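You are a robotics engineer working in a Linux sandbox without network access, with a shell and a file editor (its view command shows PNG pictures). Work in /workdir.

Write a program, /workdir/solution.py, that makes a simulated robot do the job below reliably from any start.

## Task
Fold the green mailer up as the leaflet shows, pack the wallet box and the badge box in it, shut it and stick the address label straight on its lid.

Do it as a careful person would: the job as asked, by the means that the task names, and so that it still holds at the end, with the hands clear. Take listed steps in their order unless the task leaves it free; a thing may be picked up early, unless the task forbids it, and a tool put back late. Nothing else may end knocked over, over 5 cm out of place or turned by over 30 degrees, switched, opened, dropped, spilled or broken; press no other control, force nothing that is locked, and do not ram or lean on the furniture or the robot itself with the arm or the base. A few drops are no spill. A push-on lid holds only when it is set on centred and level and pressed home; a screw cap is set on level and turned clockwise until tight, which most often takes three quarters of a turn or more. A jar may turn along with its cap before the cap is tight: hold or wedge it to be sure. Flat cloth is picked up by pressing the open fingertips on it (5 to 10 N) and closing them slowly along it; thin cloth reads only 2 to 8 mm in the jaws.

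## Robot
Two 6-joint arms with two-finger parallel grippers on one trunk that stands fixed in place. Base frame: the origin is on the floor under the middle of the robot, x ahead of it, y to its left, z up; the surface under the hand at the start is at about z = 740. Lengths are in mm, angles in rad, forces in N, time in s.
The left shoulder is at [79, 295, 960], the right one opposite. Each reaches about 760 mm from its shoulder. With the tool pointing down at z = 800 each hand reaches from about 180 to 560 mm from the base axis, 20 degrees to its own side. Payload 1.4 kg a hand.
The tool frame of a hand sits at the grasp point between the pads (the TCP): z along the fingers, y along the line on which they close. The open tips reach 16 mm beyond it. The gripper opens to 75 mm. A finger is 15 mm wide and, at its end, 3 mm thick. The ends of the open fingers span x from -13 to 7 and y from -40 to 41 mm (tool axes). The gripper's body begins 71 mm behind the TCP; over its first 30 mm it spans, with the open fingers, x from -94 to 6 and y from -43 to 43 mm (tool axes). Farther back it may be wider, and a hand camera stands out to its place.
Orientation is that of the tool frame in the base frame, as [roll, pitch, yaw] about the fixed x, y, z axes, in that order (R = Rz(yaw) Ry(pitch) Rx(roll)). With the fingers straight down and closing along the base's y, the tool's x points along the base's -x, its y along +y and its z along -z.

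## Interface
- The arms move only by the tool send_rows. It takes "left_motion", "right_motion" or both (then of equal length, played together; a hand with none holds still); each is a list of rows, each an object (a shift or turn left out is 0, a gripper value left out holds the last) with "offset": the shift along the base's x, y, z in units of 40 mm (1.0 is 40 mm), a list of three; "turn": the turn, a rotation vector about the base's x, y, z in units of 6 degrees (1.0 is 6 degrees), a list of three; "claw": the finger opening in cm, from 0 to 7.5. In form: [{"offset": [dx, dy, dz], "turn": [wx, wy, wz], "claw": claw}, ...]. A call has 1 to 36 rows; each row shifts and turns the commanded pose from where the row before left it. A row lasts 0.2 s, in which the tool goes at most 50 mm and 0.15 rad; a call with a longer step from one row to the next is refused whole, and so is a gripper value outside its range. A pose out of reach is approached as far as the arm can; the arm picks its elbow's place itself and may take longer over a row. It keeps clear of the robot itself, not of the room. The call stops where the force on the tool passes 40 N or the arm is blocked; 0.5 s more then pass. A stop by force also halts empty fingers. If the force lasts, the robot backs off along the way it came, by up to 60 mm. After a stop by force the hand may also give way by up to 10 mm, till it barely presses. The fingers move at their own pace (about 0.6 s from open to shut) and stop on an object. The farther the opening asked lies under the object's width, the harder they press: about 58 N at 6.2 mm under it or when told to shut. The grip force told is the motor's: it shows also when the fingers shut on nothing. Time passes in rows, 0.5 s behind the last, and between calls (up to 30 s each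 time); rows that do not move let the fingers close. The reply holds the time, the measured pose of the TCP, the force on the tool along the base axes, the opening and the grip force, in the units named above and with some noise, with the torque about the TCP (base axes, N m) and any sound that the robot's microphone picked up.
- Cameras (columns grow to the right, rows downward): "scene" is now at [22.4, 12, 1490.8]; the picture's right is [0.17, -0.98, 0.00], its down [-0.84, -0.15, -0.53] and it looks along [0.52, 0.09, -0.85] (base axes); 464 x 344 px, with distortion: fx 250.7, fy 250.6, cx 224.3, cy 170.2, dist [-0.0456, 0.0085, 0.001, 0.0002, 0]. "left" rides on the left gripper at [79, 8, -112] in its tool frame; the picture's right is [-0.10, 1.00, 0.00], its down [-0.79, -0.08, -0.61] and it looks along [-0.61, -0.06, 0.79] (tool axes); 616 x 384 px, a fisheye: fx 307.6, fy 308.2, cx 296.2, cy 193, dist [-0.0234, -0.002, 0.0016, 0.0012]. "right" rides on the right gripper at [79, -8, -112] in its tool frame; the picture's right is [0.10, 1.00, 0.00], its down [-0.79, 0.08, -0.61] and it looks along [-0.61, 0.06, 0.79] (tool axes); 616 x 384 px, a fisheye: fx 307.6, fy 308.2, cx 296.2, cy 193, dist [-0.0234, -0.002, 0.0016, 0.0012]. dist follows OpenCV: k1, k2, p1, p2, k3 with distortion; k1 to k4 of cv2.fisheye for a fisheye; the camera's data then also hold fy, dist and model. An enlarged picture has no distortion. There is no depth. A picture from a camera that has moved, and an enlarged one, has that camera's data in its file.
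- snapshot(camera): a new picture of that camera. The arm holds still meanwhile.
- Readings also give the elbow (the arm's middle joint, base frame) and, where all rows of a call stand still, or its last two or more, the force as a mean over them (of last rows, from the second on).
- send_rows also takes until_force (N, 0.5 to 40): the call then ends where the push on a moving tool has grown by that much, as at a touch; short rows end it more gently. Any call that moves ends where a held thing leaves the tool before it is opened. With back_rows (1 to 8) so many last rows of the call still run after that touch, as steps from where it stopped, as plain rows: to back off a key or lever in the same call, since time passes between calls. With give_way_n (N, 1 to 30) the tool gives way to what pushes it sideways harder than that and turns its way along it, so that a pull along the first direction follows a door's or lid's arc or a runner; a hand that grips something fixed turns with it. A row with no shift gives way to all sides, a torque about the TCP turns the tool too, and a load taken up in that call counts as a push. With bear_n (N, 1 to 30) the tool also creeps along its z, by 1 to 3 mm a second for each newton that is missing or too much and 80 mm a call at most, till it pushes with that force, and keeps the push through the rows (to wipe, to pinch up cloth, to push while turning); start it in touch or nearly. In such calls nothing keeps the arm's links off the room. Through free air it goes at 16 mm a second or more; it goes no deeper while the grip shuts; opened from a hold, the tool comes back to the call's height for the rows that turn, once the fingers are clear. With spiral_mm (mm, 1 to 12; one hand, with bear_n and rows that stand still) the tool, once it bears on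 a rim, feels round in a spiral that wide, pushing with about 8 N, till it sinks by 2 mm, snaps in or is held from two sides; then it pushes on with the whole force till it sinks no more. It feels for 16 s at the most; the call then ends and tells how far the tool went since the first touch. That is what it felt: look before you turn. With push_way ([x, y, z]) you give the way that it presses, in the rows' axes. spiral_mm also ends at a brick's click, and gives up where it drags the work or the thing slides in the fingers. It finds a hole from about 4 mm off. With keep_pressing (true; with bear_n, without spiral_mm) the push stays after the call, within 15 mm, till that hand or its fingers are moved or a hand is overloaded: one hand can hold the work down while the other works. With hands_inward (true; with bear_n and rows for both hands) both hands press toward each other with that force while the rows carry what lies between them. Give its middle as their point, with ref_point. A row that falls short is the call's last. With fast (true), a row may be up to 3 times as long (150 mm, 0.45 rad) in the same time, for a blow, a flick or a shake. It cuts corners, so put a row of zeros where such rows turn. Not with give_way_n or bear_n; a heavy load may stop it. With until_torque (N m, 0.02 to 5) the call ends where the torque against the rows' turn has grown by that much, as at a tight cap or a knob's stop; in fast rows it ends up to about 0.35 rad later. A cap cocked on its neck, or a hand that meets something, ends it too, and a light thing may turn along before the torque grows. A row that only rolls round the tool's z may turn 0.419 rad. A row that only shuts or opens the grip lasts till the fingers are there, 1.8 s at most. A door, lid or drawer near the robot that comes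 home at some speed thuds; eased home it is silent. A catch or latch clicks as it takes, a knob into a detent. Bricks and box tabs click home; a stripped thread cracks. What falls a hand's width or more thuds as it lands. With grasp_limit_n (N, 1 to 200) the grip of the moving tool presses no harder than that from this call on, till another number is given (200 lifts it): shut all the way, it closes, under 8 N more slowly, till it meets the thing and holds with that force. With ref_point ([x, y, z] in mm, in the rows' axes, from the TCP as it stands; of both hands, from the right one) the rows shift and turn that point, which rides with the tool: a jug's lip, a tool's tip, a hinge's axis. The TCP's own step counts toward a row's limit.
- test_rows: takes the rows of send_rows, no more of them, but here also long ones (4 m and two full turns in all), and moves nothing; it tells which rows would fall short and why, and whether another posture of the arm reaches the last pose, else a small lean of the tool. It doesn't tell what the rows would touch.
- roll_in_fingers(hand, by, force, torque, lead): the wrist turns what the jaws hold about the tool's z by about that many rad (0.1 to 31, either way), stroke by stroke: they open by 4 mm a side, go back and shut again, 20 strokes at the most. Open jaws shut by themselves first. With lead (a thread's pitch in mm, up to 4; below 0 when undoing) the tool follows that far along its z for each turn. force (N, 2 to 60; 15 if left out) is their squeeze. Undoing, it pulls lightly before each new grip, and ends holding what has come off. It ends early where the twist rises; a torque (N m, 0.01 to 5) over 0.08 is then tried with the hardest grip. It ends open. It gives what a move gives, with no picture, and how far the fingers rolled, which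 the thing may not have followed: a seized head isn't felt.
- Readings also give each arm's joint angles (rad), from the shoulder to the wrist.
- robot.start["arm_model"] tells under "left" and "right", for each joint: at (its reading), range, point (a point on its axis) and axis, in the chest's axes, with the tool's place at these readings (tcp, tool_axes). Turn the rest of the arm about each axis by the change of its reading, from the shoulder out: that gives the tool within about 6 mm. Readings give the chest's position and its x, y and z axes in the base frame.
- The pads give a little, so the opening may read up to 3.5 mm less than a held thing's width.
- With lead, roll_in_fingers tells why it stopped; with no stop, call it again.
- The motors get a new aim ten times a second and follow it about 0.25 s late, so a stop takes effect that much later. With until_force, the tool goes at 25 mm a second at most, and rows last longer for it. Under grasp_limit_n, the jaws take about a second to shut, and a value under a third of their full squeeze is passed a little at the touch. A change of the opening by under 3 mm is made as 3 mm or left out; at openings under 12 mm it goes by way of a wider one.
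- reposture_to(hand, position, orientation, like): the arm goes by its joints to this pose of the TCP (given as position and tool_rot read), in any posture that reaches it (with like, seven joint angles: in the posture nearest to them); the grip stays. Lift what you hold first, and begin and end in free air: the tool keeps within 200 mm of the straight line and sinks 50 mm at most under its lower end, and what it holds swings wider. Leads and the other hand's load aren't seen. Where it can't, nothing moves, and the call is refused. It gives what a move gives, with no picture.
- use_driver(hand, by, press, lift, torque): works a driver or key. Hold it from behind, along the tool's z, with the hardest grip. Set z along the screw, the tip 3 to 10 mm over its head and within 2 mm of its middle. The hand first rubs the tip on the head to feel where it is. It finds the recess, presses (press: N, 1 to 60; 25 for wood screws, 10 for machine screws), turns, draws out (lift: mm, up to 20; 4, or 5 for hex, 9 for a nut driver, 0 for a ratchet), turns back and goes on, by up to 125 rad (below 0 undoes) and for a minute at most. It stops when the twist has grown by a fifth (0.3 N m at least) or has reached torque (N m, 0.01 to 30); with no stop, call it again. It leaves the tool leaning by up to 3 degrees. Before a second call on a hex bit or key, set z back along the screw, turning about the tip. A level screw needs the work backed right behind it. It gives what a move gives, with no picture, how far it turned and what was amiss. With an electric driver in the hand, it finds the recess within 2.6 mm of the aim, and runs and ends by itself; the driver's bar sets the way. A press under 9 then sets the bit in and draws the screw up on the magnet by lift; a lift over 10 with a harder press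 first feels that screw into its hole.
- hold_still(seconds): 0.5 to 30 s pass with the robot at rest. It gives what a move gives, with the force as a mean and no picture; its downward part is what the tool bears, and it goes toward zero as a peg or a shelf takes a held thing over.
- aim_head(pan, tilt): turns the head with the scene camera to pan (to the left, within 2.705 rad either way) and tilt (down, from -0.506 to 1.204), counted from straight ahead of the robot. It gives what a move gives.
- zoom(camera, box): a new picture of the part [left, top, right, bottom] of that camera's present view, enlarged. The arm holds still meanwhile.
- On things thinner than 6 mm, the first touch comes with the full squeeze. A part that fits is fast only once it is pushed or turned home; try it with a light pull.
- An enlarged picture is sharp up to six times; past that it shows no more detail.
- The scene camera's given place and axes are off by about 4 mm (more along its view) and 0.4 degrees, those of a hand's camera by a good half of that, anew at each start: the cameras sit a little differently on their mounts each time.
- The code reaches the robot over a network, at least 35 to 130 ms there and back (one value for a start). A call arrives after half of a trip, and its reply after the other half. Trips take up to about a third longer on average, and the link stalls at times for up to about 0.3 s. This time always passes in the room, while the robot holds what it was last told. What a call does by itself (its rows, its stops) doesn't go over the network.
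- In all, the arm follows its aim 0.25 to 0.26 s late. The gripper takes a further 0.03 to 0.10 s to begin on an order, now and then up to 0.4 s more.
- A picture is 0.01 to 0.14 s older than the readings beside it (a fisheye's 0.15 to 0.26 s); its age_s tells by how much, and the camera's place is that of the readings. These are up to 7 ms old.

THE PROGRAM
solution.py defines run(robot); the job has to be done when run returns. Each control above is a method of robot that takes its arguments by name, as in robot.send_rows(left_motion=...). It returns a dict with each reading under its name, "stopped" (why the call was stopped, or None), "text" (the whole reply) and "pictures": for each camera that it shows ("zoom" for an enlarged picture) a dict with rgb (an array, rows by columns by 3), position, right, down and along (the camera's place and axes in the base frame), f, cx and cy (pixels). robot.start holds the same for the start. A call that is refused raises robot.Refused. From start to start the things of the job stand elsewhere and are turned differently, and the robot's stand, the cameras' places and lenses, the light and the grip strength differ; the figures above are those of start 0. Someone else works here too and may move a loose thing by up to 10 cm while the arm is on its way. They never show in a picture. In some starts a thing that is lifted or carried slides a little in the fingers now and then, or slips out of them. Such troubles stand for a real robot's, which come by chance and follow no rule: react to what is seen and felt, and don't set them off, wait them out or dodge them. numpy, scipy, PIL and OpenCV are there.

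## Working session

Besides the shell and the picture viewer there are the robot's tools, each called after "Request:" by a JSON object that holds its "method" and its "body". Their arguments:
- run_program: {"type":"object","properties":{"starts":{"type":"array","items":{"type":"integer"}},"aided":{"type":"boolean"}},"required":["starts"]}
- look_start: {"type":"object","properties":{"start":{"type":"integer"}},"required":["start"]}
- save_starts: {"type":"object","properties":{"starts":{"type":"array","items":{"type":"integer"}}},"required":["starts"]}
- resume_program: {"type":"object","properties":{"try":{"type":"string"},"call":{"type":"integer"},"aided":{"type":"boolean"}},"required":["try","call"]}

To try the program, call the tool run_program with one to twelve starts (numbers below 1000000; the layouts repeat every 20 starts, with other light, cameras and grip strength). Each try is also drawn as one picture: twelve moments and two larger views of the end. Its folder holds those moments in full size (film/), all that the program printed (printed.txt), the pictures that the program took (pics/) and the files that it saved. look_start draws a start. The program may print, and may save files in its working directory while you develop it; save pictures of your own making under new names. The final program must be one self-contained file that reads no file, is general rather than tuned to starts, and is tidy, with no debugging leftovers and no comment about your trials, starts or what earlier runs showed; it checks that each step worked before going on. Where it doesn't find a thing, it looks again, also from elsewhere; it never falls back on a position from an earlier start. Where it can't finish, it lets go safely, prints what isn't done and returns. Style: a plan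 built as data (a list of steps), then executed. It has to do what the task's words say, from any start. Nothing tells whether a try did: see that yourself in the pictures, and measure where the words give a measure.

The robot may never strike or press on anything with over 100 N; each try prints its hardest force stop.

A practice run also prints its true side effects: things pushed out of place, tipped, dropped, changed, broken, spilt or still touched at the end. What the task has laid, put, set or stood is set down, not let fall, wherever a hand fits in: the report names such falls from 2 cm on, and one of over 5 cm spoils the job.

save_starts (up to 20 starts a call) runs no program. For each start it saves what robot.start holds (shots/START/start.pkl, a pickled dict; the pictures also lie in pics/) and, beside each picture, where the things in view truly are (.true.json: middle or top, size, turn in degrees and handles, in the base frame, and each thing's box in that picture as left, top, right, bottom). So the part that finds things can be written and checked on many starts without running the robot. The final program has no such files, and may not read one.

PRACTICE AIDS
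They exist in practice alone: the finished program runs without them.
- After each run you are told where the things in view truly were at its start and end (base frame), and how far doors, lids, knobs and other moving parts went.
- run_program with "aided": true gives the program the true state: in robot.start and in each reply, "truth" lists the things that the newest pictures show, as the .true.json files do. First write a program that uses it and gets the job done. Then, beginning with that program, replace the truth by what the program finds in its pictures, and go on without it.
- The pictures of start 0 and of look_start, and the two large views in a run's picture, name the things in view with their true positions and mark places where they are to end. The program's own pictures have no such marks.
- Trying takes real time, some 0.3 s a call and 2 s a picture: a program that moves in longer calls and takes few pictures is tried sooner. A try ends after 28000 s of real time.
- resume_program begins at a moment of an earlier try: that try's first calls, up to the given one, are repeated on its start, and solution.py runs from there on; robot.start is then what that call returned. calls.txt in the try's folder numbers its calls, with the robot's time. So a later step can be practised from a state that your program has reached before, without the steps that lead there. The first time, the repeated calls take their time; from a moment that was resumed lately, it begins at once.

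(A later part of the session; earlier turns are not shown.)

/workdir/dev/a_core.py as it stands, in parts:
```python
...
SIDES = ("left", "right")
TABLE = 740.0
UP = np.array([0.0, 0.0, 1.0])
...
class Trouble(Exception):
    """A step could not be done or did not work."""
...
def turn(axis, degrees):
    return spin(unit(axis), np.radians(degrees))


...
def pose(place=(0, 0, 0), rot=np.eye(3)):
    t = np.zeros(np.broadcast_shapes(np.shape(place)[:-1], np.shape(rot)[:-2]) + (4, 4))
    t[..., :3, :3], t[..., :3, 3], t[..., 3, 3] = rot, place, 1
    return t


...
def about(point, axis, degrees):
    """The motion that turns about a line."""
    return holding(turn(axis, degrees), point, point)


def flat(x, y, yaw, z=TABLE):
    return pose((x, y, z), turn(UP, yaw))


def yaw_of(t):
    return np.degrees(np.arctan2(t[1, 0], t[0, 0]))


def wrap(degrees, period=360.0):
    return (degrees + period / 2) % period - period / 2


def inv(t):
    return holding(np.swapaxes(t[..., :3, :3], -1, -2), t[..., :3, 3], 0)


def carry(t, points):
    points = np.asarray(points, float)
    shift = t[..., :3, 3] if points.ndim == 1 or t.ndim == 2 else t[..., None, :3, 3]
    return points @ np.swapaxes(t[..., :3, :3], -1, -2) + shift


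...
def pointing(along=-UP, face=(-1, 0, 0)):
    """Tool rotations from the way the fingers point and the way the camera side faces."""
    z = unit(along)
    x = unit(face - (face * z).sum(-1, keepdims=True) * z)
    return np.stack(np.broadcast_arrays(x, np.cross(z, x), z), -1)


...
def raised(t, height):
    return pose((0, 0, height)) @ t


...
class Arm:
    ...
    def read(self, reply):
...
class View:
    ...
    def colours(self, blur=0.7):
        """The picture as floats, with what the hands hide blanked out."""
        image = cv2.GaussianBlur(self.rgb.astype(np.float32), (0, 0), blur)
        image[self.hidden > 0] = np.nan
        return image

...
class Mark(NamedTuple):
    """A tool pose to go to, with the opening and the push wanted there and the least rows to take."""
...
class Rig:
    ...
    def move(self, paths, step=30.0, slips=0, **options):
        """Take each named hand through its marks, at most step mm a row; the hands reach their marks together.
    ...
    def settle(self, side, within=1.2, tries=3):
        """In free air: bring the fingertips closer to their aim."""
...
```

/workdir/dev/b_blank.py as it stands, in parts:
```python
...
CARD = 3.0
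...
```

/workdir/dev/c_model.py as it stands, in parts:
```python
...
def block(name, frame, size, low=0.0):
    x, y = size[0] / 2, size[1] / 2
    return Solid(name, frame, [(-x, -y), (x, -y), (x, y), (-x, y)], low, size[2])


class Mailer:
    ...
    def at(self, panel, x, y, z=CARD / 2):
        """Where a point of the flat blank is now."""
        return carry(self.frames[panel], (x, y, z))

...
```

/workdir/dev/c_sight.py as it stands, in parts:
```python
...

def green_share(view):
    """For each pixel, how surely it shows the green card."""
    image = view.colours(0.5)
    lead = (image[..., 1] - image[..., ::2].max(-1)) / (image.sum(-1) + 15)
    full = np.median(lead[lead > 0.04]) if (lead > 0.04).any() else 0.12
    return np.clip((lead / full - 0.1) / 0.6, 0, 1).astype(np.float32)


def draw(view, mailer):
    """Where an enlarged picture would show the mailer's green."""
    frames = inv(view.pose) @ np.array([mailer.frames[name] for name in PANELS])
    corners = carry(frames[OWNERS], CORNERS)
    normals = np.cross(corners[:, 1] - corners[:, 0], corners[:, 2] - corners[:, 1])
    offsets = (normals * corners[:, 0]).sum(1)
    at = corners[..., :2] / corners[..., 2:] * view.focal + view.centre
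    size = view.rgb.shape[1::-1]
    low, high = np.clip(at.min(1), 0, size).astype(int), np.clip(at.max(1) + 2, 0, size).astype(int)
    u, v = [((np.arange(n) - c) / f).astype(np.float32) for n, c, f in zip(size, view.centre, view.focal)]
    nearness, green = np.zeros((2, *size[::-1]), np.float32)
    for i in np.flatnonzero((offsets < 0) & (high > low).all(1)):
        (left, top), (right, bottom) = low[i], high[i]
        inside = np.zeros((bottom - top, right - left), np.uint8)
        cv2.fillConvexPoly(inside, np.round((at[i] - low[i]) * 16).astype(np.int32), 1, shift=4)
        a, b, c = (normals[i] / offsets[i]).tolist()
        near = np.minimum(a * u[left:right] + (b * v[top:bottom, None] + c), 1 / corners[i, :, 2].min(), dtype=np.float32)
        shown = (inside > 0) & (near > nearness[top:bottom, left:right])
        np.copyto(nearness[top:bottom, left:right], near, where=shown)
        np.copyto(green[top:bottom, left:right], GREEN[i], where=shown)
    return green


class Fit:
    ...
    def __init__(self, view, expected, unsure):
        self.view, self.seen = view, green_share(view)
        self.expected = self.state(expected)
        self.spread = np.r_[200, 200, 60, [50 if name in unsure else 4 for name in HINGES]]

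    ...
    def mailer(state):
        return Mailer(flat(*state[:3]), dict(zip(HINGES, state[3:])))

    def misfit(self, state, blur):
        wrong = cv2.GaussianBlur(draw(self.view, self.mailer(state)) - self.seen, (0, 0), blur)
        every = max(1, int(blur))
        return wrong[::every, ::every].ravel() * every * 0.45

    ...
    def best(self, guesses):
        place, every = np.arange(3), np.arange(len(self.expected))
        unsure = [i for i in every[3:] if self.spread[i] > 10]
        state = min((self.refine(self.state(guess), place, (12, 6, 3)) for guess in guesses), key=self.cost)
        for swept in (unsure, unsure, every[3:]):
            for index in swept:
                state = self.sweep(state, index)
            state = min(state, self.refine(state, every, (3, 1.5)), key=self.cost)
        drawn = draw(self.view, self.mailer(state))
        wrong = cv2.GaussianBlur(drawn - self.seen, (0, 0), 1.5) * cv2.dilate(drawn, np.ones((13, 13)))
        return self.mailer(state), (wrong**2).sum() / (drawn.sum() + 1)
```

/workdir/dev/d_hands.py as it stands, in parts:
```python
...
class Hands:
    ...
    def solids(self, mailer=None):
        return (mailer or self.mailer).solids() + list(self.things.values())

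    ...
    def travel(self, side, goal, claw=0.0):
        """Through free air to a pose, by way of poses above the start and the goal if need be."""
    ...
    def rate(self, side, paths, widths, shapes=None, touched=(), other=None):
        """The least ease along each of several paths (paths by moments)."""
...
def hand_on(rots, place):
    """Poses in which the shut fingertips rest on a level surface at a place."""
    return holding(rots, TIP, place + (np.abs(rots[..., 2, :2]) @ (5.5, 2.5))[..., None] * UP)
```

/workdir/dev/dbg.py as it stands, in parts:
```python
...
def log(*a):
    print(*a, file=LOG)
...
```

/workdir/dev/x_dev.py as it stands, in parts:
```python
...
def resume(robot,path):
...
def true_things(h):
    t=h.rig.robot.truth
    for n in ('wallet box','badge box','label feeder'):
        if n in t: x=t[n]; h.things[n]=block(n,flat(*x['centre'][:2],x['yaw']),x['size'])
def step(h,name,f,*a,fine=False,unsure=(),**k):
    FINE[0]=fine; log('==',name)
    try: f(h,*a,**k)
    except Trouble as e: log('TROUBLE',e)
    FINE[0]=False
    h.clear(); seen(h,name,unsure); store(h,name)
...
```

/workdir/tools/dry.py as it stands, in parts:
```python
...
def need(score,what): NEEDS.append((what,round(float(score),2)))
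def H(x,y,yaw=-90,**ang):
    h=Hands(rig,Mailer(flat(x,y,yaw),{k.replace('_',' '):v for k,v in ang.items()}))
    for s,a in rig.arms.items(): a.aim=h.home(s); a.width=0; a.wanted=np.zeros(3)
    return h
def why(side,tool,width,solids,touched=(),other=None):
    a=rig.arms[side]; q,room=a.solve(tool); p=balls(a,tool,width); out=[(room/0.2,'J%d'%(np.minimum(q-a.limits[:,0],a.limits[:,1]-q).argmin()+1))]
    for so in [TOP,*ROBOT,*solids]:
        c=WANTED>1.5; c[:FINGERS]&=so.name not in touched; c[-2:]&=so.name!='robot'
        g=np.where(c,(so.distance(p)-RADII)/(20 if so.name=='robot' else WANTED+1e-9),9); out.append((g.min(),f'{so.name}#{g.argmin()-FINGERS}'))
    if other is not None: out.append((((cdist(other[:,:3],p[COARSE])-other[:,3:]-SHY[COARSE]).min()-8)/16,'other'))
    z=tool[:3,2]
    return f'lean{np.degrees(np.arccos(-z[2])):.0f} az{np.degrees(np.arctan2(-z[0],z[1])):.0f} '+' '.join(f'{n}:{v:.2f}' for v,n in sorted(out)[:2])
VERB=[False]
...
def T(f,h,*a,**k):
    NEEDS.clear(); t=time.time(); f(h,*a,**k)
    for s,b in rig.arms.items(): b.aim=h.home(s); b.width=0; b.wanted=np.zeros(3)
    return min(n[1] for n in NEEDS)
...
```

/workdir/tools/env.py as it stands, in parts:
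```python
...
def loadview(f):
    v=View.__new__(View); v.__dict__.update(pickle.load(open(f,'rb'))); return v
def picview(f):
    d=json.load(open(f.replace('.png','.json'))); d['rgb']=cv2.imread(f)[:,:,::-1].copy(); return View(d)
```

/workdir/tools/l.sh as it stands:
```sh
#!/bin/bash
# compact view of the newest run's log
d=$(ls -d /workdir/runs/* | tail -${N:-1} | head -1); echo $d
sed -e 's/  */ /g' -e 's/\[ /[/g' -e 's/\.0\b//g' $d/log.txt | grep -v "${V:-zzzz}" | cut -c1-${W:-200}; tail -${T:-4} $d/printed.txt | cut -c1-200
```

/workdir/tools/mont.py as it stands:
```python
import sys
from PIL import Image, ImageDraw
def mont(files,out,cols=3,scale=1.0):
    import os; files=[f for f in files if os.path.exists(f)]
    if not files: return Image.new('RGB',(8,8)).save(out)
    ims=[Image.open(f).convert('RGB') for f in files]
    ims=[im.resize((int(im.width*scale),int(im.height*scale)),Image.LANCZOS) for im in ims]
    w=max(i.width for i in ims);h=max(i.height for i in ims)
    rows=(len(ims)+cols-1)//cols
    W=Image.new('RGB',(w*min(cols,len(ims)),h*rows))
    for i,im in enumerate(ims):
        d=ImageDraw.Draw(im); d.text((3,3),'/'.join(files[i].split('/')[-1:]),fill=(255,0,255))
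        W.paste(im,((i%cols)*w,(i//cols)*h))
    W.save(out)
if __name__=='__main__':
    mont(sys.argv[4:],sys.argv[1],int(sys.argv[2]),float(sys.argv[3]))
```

View /tmp/m.png

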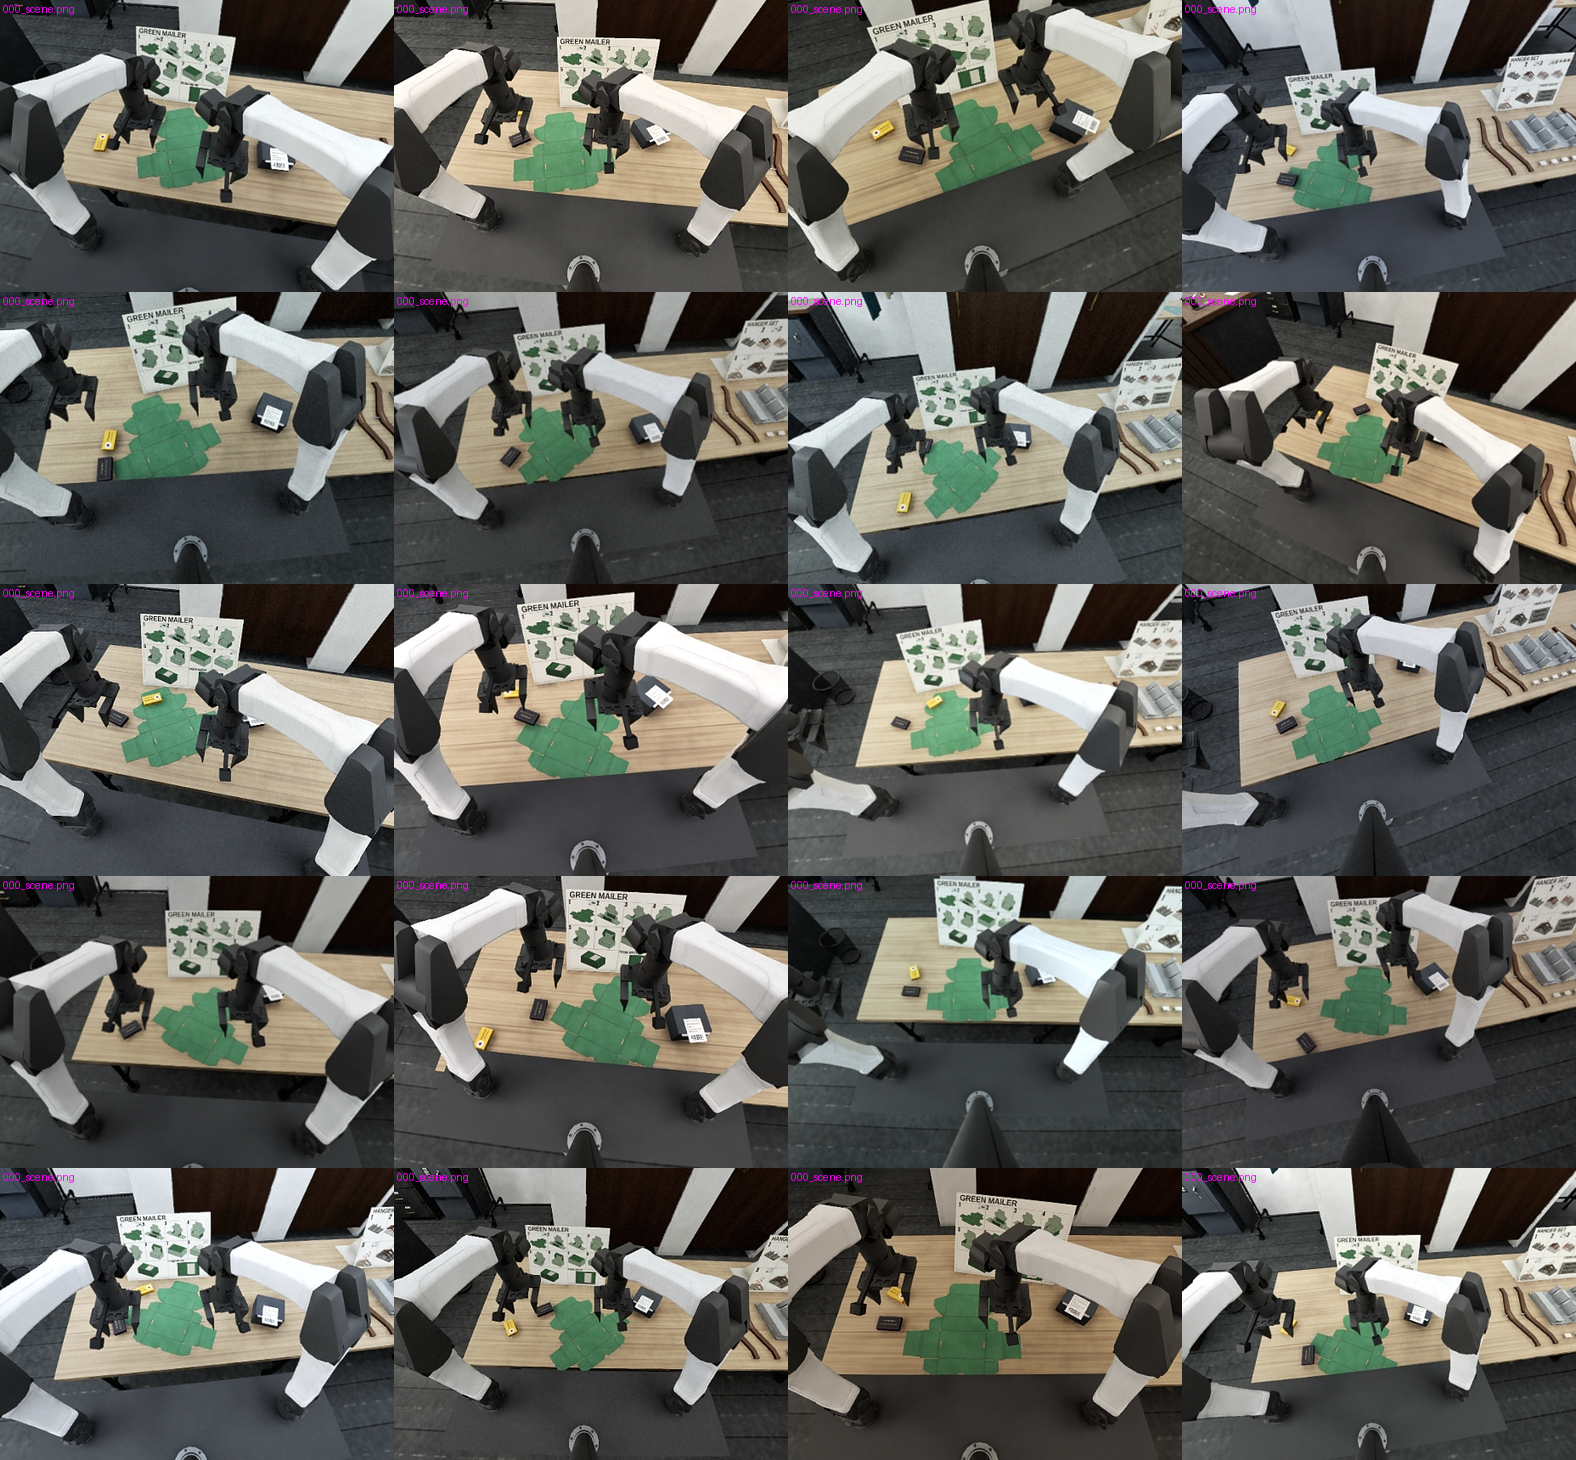

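```bash
cd /workdir; cat tools/b.sh tools/env.py; cat > dev/f_pack.py <<'E'


# ---------------------------------------------------------------- packing

GOODS = {"wallet box": (85, 52, 18), "badge box": (80, 45, 17)}


def box_routes(start, stops, goal):
    """Poses of a level box on its way through some stops to a goal, for each way round that it can be turned."""
    places = np.array([start[:3, 3], *stops, goal[:3, 3]])
    lengths = np.linalg.norm(np.diff(places, axis=0), axis=1)
    places = np.vstack([places[:1]] + [np.linspace(a, b, int(length / 45) + 2)[1:]
                                       for a, b, length in zip(places, places[1:], lengths)])
    gone = np.r_[0, np.linalg.norm(np.diff(places[:, :2], axis=0), axis=1).cumsum()]
    shares = np.minimum(gone / max(gone[-1] - 90, gone[-1] / 2, 1), 1)
    least = wrap(yaw_of(goal) - yaw_of(start), 180)
    return [pose(places, turn(UP, yaw_of(start) + shares * by)) for by in (least, least - 180 * np.sign(least))]


def plan_carry(hands, name, routes):
    """The ease of the best grasp and route for a box, the tool's poses along it, and the route."""
    box, width = hands.things[name], GOODS[name][1]
    rots = np.concatenate([turn((0, 1, 0), face * np.arange(-30, 51, 10)) @ pointing(face=(face, 0, 0)) for face in (1, -1)])
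    grasps = hand_on(rots, (0, 0, 5) + 6 * rots[:, :, 2] * (1, 1, 0))
    options = []
    for route in routes:
        paths = route @ grasps[:, None]
        scores = hands.rate("left", np.concatenate([raised(paths[:, :1], 30), paths], 1),
                            [75, 75] + [width + 4] * (len(route) - 1), touched=(box.name,))
        merits = np.minimum(scores, 0.8) - 0.2 * rots[:, 2, 2] - 0.01 * len(options)
        options.append((merits.max(), scores[merits.argmax()], paths[merits.argmax()], route))
    return max(options, key=lambda option: option[0])[1:]


def carry_box(hands, name, path, route):
    """Take a box across its width, carry it low and set it down."""
    rig, arm, width = hands.rig, hands.arms["left"], GOODS[name][1]
    hands.travel("left", raised(path[0], 30), 75)
    rig.settle("left", 3, 2)
    rig.move({"left": [path[0], Mark(path[0], 0, rows=7)]}, step=10, grasp_limit_n=16)
    if abs(arm.width - width) > 5:
        raise Trouble(f"the {name} isn't between the fingers")
    rig.move({"left": list(path[1:-2])}, step=16)
    rig.settle("left", 2, 2)
    if abs(arm.width - width) > 5:
        raise Trouble(f"the {name} slipped out")
    rig.move({"left": [path[-2], Mark(path[-1], force=-1.5 * UP), Mark(path[-1], width + 8, rows=4),
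                       raised(path[-1], 20), path[-3]]}, step=8)
    hands.things[name] = block(name, route[-1], GOODS[name])


def pack(hands, name):
    """Lay a box in the middle of the mailer, on top of what is there."""
    m, start = hands.mailer, hands.things[name].frame
    floor = CARD + sum(GOODS[other][2] for other in list(GOODS)[:list(GOODS).index(name)])
    stops = [start[:3, 3] + 28 * UP] + [m.at("base", *p) for p in ((-215, -20, 32), (-160, -20, 72), (0, -12, 72), (0, 0, 48))]
    score, path, route = plan_carry(hands, name, box_routes(start, stops, m.place @ pose((0, 1, floor))))
    need(score, f"pack the {name}")
    carry_box(hands, name, path, route)
E
sed -i 's/e_fold/e_fold f_pack/' tools/b.sh; cat > dev/e31.py <<'E'
def run(robot):
  try:
    h=resume(robot,'073_start14/rp'); true_things(h); log(list(h.things))
    for n in GOODS:
        step(h,n[0],pack,n,fine=False); t=h.rig.robot.truth[n]; log(n,carry(inv(h.mailer.place),t['centre']),wrap(t['yaw']-yaw_of(h.mailer.place),180),t['tilt'])
  except SystemExit: log('gave up')
E
tools/b.sh e31.py; python3 tools/dry.py '
F=dict(front_wall=89,back_wall=89,**{f"{s}_{n}":89 for s in SIDES for n in ("front_ear","back_ear","outer_wall","wall_top","inner_wall")})
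def carry_box(h,n,path,route):
    if VERB[0]:
        for p in path: print(why("left",p,56,h.solids(),(n,)))
for mx in (429,380):
  for n,p in (("wallet box",(450,349,-94)),("badge box",(563,351,-160)),("badge box",(400,400,0)),("wallet box",(400,400,45)),("wallet box",(330,430,90)),("wallet box",(330,430,135))):
    h=H(mx,36,-95,**F); h.things[n]=block(n,flat(*p),GOODS[n]); VERB[0]=p[0]==450 and mx>400; t=time.time(); print(mx,n,p,T(pack,h,n),time.time()-t)
'
```

```text
#!/bin/bash
/workdir/tools/build.sh a_core.py b_blank.py c_model.py c_sight.py d_hands.py e_fold.py dbg.py cal_dev.py x_dev.py "$@"
import os,sys,pickle,json,time
_cwd=os.getcwd(); os.chdir('/tmp')
exec(open('/workdir/solution.py').read())
os.chdir(_cwd)
def loadview(f):
    v=View.__new__(View); v.__dict__.update(pickle.load(open(f,'rb'))); return v
def picview(f):
    d=json.load(open(f.replace('.png','.json'))); d['rgb']=cv2.imread(f)[:,:,::-1].copy(); return View(d)
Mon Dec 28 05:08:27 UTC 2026cat: e_fold: No such file or directory
Traceback (most recent call last):
  File "/workdir/tools/dry.py", line 2, in <module>
    exec(open('/workdir/tools/env.py').read())
    ~~~~^^^^^^^^^^^^^^^^^^^^^^^^^^^^^^^^^^^^^^
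  File "<string>", line 3, in <module>
  File "<string>", line 1253, in <module>
NameError: name 'need' is not defined
```

```bash
cd /workdir; sed -i 's/e_fold f_pack.py/e_fold.py f_pack.py/' tools/b.sh; cat > /tmp/d1.py <<'E'
F=dict(front_wall=89,back_wall=89,**{f"{s}_{n}":89 for s in SIDES for n in ("front_ear","back_ear","outer_wall","wall_top","inner_wall")})
def carry_box(h,n,path,route):
    if VERB[0]:
        for p in path: print(why("left",p,56,h.solids(),(n,)))
for mx in (429,380):
  for n,p in (("wallet box",(450,349,-94)),("badge box",(563,351,-160)),("badge box",(400,400,0)),("wallet box",(400,400,45)),("wallet box",(330,430,90)),("wallet box",(330,430,135))):
    h=H(mx,36,-95,**F); h.things[n]=block(n,flat(*p),GOODS[n]); VERB[0]=p[0]==450 and mx>400; t=time.time(); print(mx,n,p,T(pack,h,n),round(time.time()-t,1))
E
tools/b.sh e31.py; python3 tools/dry.py "$(cat /tmp/d1.py)"
```

```text
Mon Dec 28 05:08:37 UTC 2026
lean10 az-4 J6:2.43 table#-36:3.13
lean10 az-4 J6:2.43 left wing#16:5.51
lean10 az-4 J6:2.86 left wing#16:3.91
lean10 az-4 left wing#8:2.84 J6:3.29
lean10 az-4 lid#16:1.52 flap#16:1.81
lean10 az-5 flap#16:0.60 left wing#-28:2.14
lean10 az-5 flap#16:0.53 left wing#-28:2.18
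lean10 az-5 flap#16:0.34 lid#-28:2.00
lean10 az-5 flap#16:0.32 lid#-28:1.82
lean10 az-5 flap#16:0.51 lid#-28:1.62
lean10 az-5 J4:1.16 lid#-28:1.42
lean10 az-5 lid#-28:0.18 right wing#-28:0.34
lean10 az-5 lid#-28:0.09 right wing#-28:0.27
lean10 az-5 right wing#16:-0.07 right inner wall#-28:-0.01
429 wallet box (450, 349, -94) -0.07 0.1
429 badge box (563, 351, -160) -0.6 0.0
429 badge box (400, 400, 0) -0.37 0.0
429 wallet box (400, 400, 45) -0.5 0.0
429 wallet box (330, 430, 90) -0.07 0.0
429 wallet box (330, 430, 135) -0.07 0.0
380 wallet box (450, 349, -94) -0.01 0.0
380 badge box (563, 351, -160) -0.54 0.0
380 badge box (400, 400, 0) -0.48 0.0
380 wallet box (400, 400, 45) -0.48 0.0
380 wallet box (330, 430, 90) -0.01 0.0
380 wallet box (330, 430, 135) -0.01 0.0
```

```bash
cd /workdir; cat > /tmp/d2.py <<'E'
F=dict(front_wall=89,back_wall=89,**{f"{s}_{n}":89 for s in SIDES for n in ("front_ear","back_ear","outer_wall","wall_top","inner_wall")})
for mx,my,yaw in ((429,36,-95),(400,30,-75)):
  h=H(mx,my,yaw,**F); m=h.mailer; print(mx,yaw)
  for face in (1,-1):
    for lean in (-20,0,15,30,45):
      rot=turn((0,1,0),-lean)@pointing(face=(face,0,0)); g=hand_on(rot,(0,0,6)+6*rot[:,2]*(1,1,0)); o=[]
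      for tilt,y in ((0,0),(8,6),(15,11),(22,16)):
        t=m.place@pose((0,y,3))@about((0,-26,0),(1,0,0),tilt)@g
        o.append(why('left',t,56,h.solids()).split(' ',2)[2].replace('wall','w').replace('left','l').replace('right','r').replace('inner','i'))
      print(face,lean,' | '.join(x.split(':')[0]+':'+x.split(':')[1].split()[0] for x in o))
E
python3 tools/dry.py "$(cat /tmp/d2.py)"
```

```text
429 -95
1 -20 flap#16:-1.82 | J6:-0.72 | J6:-0.87 | J6:-1.00
1 0 flap#16:-2.09 | flap#16:-0.66 | front w#-24:-0.37 | front w#-24:-0.71
1 15 flap#16:-2.08 | flap#16:-0.90 | l i w#-28:-0.42 | front w#-24:-0.64
1 30 l wing#16:-1.28 | l w top#5:-1.25 | l w top#5:-1.40 | l w top#5:-1.47
1 45 l back ear#-5:-1.10 | l back ear#-5:-1.11 | l back ear#-5:-1.11 | l back ear#-5:-1.11
-1 -20 r i w#-28:-0.73 | r i w#-5:-0.74 | r i w#-5:-0.76 | r i w#-5:-0.78
-1 0 flap#16:-1.47 | flap#16:-0.20 | front w#-5:-0.37 | front w#-5:-0.71
-1 15 flap#16:-1.90 | flap#16:-0.34 | front w#-1:-0.34 | front w#-1:-0.74
-1 30 flap#16:-1.99 | flap#16:-0.45 | front w#-1:-0.40 | front w#-2:-0.68
-1 45 flap#16:-1.76 | flap#16:-0.58 | front w#-2:-0.39 | front w#-2:-0.67
400 -75
1 -20 J6:-2.48 | J6:-2.83 | J6:-3.14 | J6:-3.45
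1 0 J6:-1.88 | J6:-2.06 | J6:-2.19 | J6:-2.29
1 15 J6:-1.58 | J6:-1.63 | J6:-1.65 | J6:-1.63
1 30 J6:-1.45 | J6:-1.40 | l w top#5:-1.40 | l w top#5:-1.47
1 45 J6:-1.60 | J6:-1.42 | J6:-1.23 | l back ear#-5:-1.11
-1 -20 J4:-1.50 | r i w#-5:-0.74 | r i w#-5:-0.76 | r i w#-5:-0.78
-1 0 flap#16:-0.11 | front w#-1:0.04 | front w#-1:-0.37 | front w#-1:-0.71
-1 15 flap#16:-0.90 | front w#-1:0.08 | front w#-1:-0.34 | front w#-1:-0.74
-1 30 flap#16:-0.94 | front w#-1:-0.07 | front w#-1:-0.40 | front w#-2:-0.68
-1 45 flap#16:-0.89 | front w#-1:-0.08 | front w#-2:-0.39 | front w#-2:-0.67
```

```bash
cd /workdir; python3 - <<'E'
import re
s=open('dev/f_pack.py').read()
s=s.replace('''def box_routes(start, stops, goal):
    """Poses of a level box on its way through some stops to a goal, for each way round that it can be turned."""''','''def box_routes(start, stops, goal, tilt=0):
    """Poses of a box on its way through some stops to a goal, where it is tilted, for each way round that it can turn."""''')
s=s.replace('''    return [pose(places, turn(UP, yaw_of(start) + shares * by)) for by in (least, least - 180 * np.sign(least))]''','''    return [pose(places, turn(goal[:3, 0], shares * tilt) @ turn(UP, yaw_of(start) + shares * by))
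            for by in (least, least - 180 * np.sign(least))]''')
s=s.replace("np.minimum(gone / max(gone[-1] - 90, gone[-1] / 2, 1), 1)","np.minimum(gone / max(gone[-1] - 150, gone[-1] / 2, 1), 1)")
s=s.replace("touched=(box.name,))","touched=(name, \"front wall\", \"back wall\", \"lid\"))").replace("box, width = hands.things[name], GOODS[name][1]\n","width = GOODS[name][1]\n")
s=s.replace("(0, -12, 72), (0, 0, 48))]","(0, -8, 76), (0, 5, 48))]").replace("(-160, -20, 72)","(-160, -20, 76)")
s=s.replace("m.place @ pose((0, 1, floor))))","m.place @ pose((0, 13, floor + 7)), 13))")
s=s.replace("block(name, route[-1], GOODS[name])","block(name, flat(*route[-1, :2, 3], yaw_of(route[-1]), low), GOODS[name])").replace("def carry_box(hands, name, path, route):","def carry_box(hands, name, path, route, low=TABLE):").replace("    carry_box(hands, name, path, route)\n","    carry_box(hands, name, path, route, TABLE + floor)\n")
open('dev/f_pack.py','w').write(s)
E
sed -i 's/def carry_box(h,n,path,route)/def carry_box(h,n,path,route,*a)/' /tmp/d1.py; tools/b.sh e31.py; python3 tools/dry.py "$(cat /tmp/d1.py)"
```

```text
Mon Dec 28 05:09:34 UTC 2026
lean0 az-0 J6:2.05 table#-36:3.65
lean0 az-0 J6:2.05 table#-36:6.57
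lean2 az-95 J6:2.46 left wing#16:5.51
lean5 az-95 J6:2.89 left wing#8:4.08
lean7 az-95 left wing#8:3.32 J6:3.35
lean9 az-95 left wing#-28:3.36 J6:3.73
lean11 az-95 left wing#-28:3.58 flap#16:3.71
lean13 az-95 flap#16:3.42 left wing#-27:3.54
lean13 az-95 left wing#-24:3.24 lid#-25:3.24
lean13 az-95 lid#-24:2.94 flap#-24:3.12
lean13 az-95 lid#-24:2.64 flap#-24:2.83
lean13 az-95 lid#-24:1.29 flap#16:1.69
lean13 az-95 front wall#-5:0.13 flap#16:0.41
429 wallet box (450, 349, -94) 0.41 0.1
429 badge box (563, 351, -160) 0.81 0.0
429 badge box (400, 400, 0) 0.81 0.0
429 wallet box (400, 400, 45) 0.41 0.0
429 wallet box (330, 430, 90) 0.41 0.0
429 wallet box (330, 430, 135) 0.41 0.0
380 wallet box (450, 349, -94) 0.64 0.0
380 badge box (563, 351, -160) 0.82 0.0
380 badge box (400, 400, 0) 0.91 0.0
380 wallet box (400, 400, 45) 0.64 0.0
380 wallet box (330, 430, 90) 0.64 0.0
380 wallet box (330, 430, 135) 0.64 0.0
```

Request:
{"method": "resume_program", "body": {"try": "073_start14", "call": 340, "aided": true}}

```text
start 14: the program crashed; ended at 1017 s after 10 calls; force stops 0; side effects: none; picture: runs/074_start14/film.png
truly, at the start (base frame, mm): green mailer middle [406.0, 57.0, 741.0], turned -88.0 degrees; wallet box middle [450.0, 349.0, 749.0], turned -94.0 degrees; green mailer inside top [410.0, 58.0, 743.0], turned -88.0 degrees; badge box middle [563.0, 351.0, 748.0], turned -160.0 degrees; address label middle [511.0, -311.0, 815.0], turned -75.0 degrees; green mailer right front ear middle [331.0, -48.0, 741.0], turned to -0.0 degrees (shut 90.0, open 0.0); green mailer front wall middle [326.0, 54.0, 741.0], turned to 0.0 degrees (shut 90.0, open 0.0); green mailer right outer wall middle [410.0, -56.0, 741.0], turned to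 -0.0 degrees (shut 90.0, open 0.0); green mailer right wall top middle [412.0, -88.0, 741.0], turned to -0.0 degrees (shut 90.0, open 0.0); green mailer right inner wall middle [413.0, -120.0, 741.0], turned to -0.0 degrees (shut 90.0, open 0.0); green mailer right back ear middle [490.0, -42.0, 741.0], turned to 0.0 degrees (shut 90.0, open 0.0); green mailer left front ear middle [323.0, 157.0, 741.0], turned to -0.0 degrees (shut 90.0, open 0.0); green mailer back wall middle [487.0, 60.0, 741.0], turned to -0.0 degrees (shut 90.0, open 0.0); green mailer left outer wall middle [402.0, 170.0, 741.0], turned to -0.0 degrees (shut 90.0, open 0.0); green mailer left wall top middle [401.0, 203.0, 741.0], turned to -0.0 degrees (shut 90.0, open 0.0); green mailer right lid wing middle [570.0, -30.0, 741.0], turned to 0.0 degrees (shut 90.0, open 0.0)
truly, at the end (base frame, mm): green mailer middle [430.0, 35.0, 742.0], turned -95.0 degrees; wallet box middle [441.0, 34.0, 752.0], turned -95.0 degrees; green mailer inside top [434.0, 35.0, 743.0], turned -95.0 degrees; badge box middle [563.0, 351.0, 748.0], turned -160.0 degrees; address label middle [511.0, -311.0, 815.0], turned -75.0 degrees; label feeder middle [550.0, -301.0, 777.0], turned -75.0 degrees; green mailer left lid wing middle [491.0, 123.0, 851.0], turned to 2.8 degrees (shut 90.0, open 0.0); green mailer left wall top middle [437.0, 115.0, 800.0], turned to 94.9 degrees (shut 90.0, open 0.0); green mailer left outer wall middle [438.0, 118.0, 771.0], turned to 89.5 degrees (shut 90.0, open 0.0); green mailer left inner wall middle [437.0, 111.0, 771.0], turned to 84.4 degrees (shut 90.0, open 0.0); green mailer left back ear middle [467.0, 112.0, 770.0], turned to 89.4 degrees (shut 90.0, open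 0.0); green mailer right lid wing middle [474.0, -63.0, 851.0], turned to -0.0 degrees (shut 90.0, open 0.0); green mailer right wall top middle [423.0, -45.0, 801.0], turned to 80.4 degrees (shut 90.0, open 0.0); green mailer right front ear middle [393.0, -42.0, 770.0], turned to 89.4 degrees (shut 90.0, open 0.0); green mailer right outer wall middle [422.0, -48.0, 771.0], turned to 89.6 degrees (shut 90.0, open 0.0); green mailer tuck flap middle [484.0, 30.0, 926.0], turned to 0.1 degrees (shut 90.0, open 0.0)
truly, parts that move: green mailer right front ear turns from 90 (shut) to 0 (open) degrees: -0 at the start, -0 to 147.4 on the way, 89.4 at the end; green mailer front wall turns from 90 (shut) to 0 (open) degrees: 0 at the start, 0 to 89.2 on the way, 89.2 at the end; green mailer right outer wall turns from 90 (shut) to 0 (open) degrees: -0 at the start, -0 to 90.4 on the way, 89.6 at the end; green mailer right wall top turns from 90 (shut) to 0 (open) degrees: -0 at the start, -0.3 to 98.4 on the way, 80.4 at the end; green mailer right inner wall turns from 90 (shut) to 0 (open) degrees: -0 at the start, -0 to 109.4 on the way, 98.8 at the end; green mailer right back ear turns from 90 (shut) to 0 (open) degrees: 0 at the start, 0 to 152.8 on the way, 89.4 at the end; green mailer left front ear turns from 90 (shut) to 0 (open) degrees: -0 at the start, -0 to -0 on the way, -0 at the end; green mailer back wall turns from 90 (shut) to 0 (open) degrees: -0 at the start, -0 to 89.1 on the way, 89.1 at the end
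Traceback (most recent call last):
  File "solution.py", line 1653, in run
    step(h,n[0],pack,n,fine=False); t=h.rig.robot.truth[n]; log(n,carry(inv(h.mailer.place),t['centre']),wrap(t['yaw']-yaw_of(h.mailer.place),180),t['tilt'])
    ~~~~^^^^^^^^^^^^^^^^^^^^^^^^^^
  File "solution.py", line 1639, in step
    h.clear(); seen(h,name,unsure); store(h,name)
               ~~~~^^^^^^^^^^^^^^^
  File "solution.py", line 1610, in seen
    z=h.look(unsure); t=R.truth
  File "solution.py", line 951, in look
    raise Trouble("the mailer can't be made out")
sol.Trouble: the mailer can't be made out
```

```bash
cd /workdir; tools/l.sh; ls runs/074_start14/pics; python3 tools/mont.py /tmp/m.png 2 1 runs/074_start14/pics/*zoom.png
```

```text
/workdir/runs/074_start14
['wallet box', 'badge box', 'label feeder']
== w
 need pack the wallet box 0.37 cpu 0.4
342 settl l -317,-5,36 m-1,-5,-1 f0,0,0 w75 BW=89 FW=89 LBE=89 LIW=84 LLW=2 LOW=89 LWT=94 M=[429,36,742]-95 RIW=98 t0
343 settl l -317,-15,32 m0,5,3 f0,0,1 w75 
344 carry l -317,-15,3 m-1,5,2 f0,0,-1 w52 
345 carry l -3,-13,77 m3,3,4 f0,0,0 w52 RFE=89 ROW=89 RWT=80
346 settl l -1,-9,80 m1,0,1 f0,0,1 w52 RBE=89
347 carry l -2,-11,76 m2,2,5 f0,0,1 w60 LBE=89 M=[430,35,742]-95
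    z=h.look(unsure); t=R.truth
  File "solution.py", line 951, in look
    raise Trouble("the mailer can't be made out")
sol.Trouble: the mailer can't be made out
406_zoom.json
406_zoom.png
416_zoom.json
416_zoom.png
417_zoom.json
417_zoom.png
```

View /tmp/m.png

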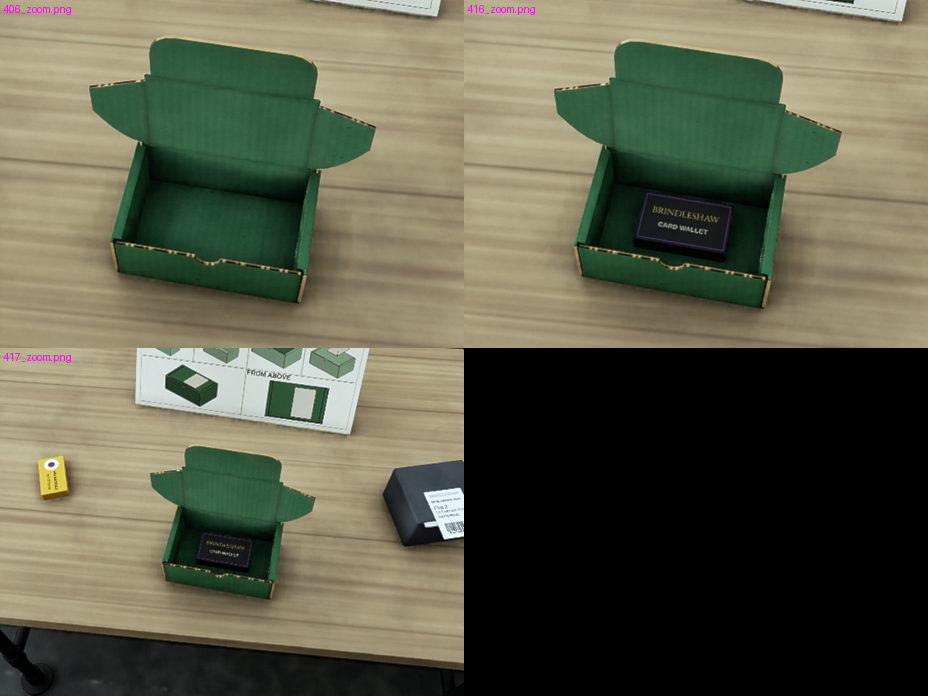

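```bash
cd /workdir; python3 - <<'E'
s=open('dev/c_sight.py').read()
a=s.index('def green_share'); b=s.index('def draw(')
s=s[:a]+'''def ramp(value, low, high):
    return np.clip((value - low) / (high - low), 0, 1).astype(np.float32)


class Tints:
    """For each pixel, how surely it shows green card, something yellow, dark or white, or the wooden table."""

    def __init__(self, view):
        image = view.colours(0.5)
        total = image.sum(-1) + 15
        lead = (image[..., 1] - image[..., ::2].max(-1)) / total
        full = np.median(lead[lead > 0.04]) if (lead > 0.04).any() else 0.12
        self.green = ramp(lead / max(full, 0.08), 0.1, 0.7)
        warm = (lead < 0.01) & (image[..., 0] - image[..., 2] > 0.045 * total) & (total > 200)
        ratio = (image + 5) / ((np.median(image[warm], 0) if warm.any() else np.array([180, 160, 125])) + 5)
        cool, light = np.log(ratio[..., 2] / ratio[..., 0]), ratio.mean(-1)
        self.yellow = ramp(-cool, 0.35, 0.65) * ramp(light, 0.25, 0.4)
        self.dark = ramp(light, 0.8, 0.45) * ramp(cool - np.minimum(light - 0.4, 0), 0.05, 0.2) * (1 - self.green)
        self.white = ramp(light, 0.7, 0.95) * ramp(cool, 0.12, 0.24) * (1 - self.green)
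        self.wood = np.clip(1 - self.green - self.yellow - self.dark - self.white, 0, 1) * ramp(light, 0.25, 0.4)


def closed(mask, size):
    return cv2.morphologyEx(mask, cv2.MORPH_CLOSE, cv2.getStructuringElement(cv2.MORPH_ELLIPSE, (size, size)))


def opened(mask, size):
    return 1 - closed(1 - mask, size)


'''+s[b:]
s=s.replace('''        self.view, self.seen = view, green_share(view)
''','''        tints = Tints(view)
        others = closed(opened(np.clip(2 * (tints.yellow + tints.dark + tints.white), 0, 1), 5), 15)
        self.view, self.seen, self.bare = view, tints.green, 1 - cv2.dilate(others, np.ones((3, 3)))
''')
s=s.replace("cv2.GaussianBlur(draw(self.view, self.mailer(state)) - self.seen, (0, 0), blur)","cv2.GaussianBlur((draw(self.view, self.mailer(state)) - self.seen) * self.bare, (0, 0), blur)")
s=s.replace("cv2.GaussianBlur(drawn - self.seen, (0, 0), 1.5)","cv2.GaussianBlur((drawn - self.seen) * self.bare, (0, 0), 1.5)")
s=s.replace("(drawn.sum() + 1)","((drawn * self.bare).sum() + 1)")
open('dev/c_sight.py','w').write(s)
E
tools/b.sh e31.py; cat > tools/tint.py <<'E'
exec(open('/workdir/tools/env.py').read())
from mont import mont
fs=[]
for i,f in enumerate(sys.argv[3:]):
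    v=picview(f) if f.endswith('png') else loadview(f); t=Tints(v)
    im=sum(m[...,None]*np.array(c) for m,c in ((t.green,(0,160,0)),(t.yellow,(0,255,255)),(t.dark,(200,0,0)),(t.white,(255,255,255)),(t.wood,(60,90,130))))
    cv2.imwrite(f'/tmp/t{i}.png',im.clip(0,255).astype(np.uint8)); fs.append(f'/tmp/t{i}.png')
mont(fs,'/tmp/m.png',int(sys.argv[1]),float(sys.argv[2]))
E
python3 tools/tint.py 5 0.65 $(for s in 0 1 2 4 5 6 7 8 10 11 13 14 16 17 18 19; do echo shots/$s/pics/000_scene.png; done) runs/074_start14/pics/41*zoom.png runs/003_start14/pics/010_zoom.png
```

```text
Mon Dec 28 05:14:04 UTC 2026
```

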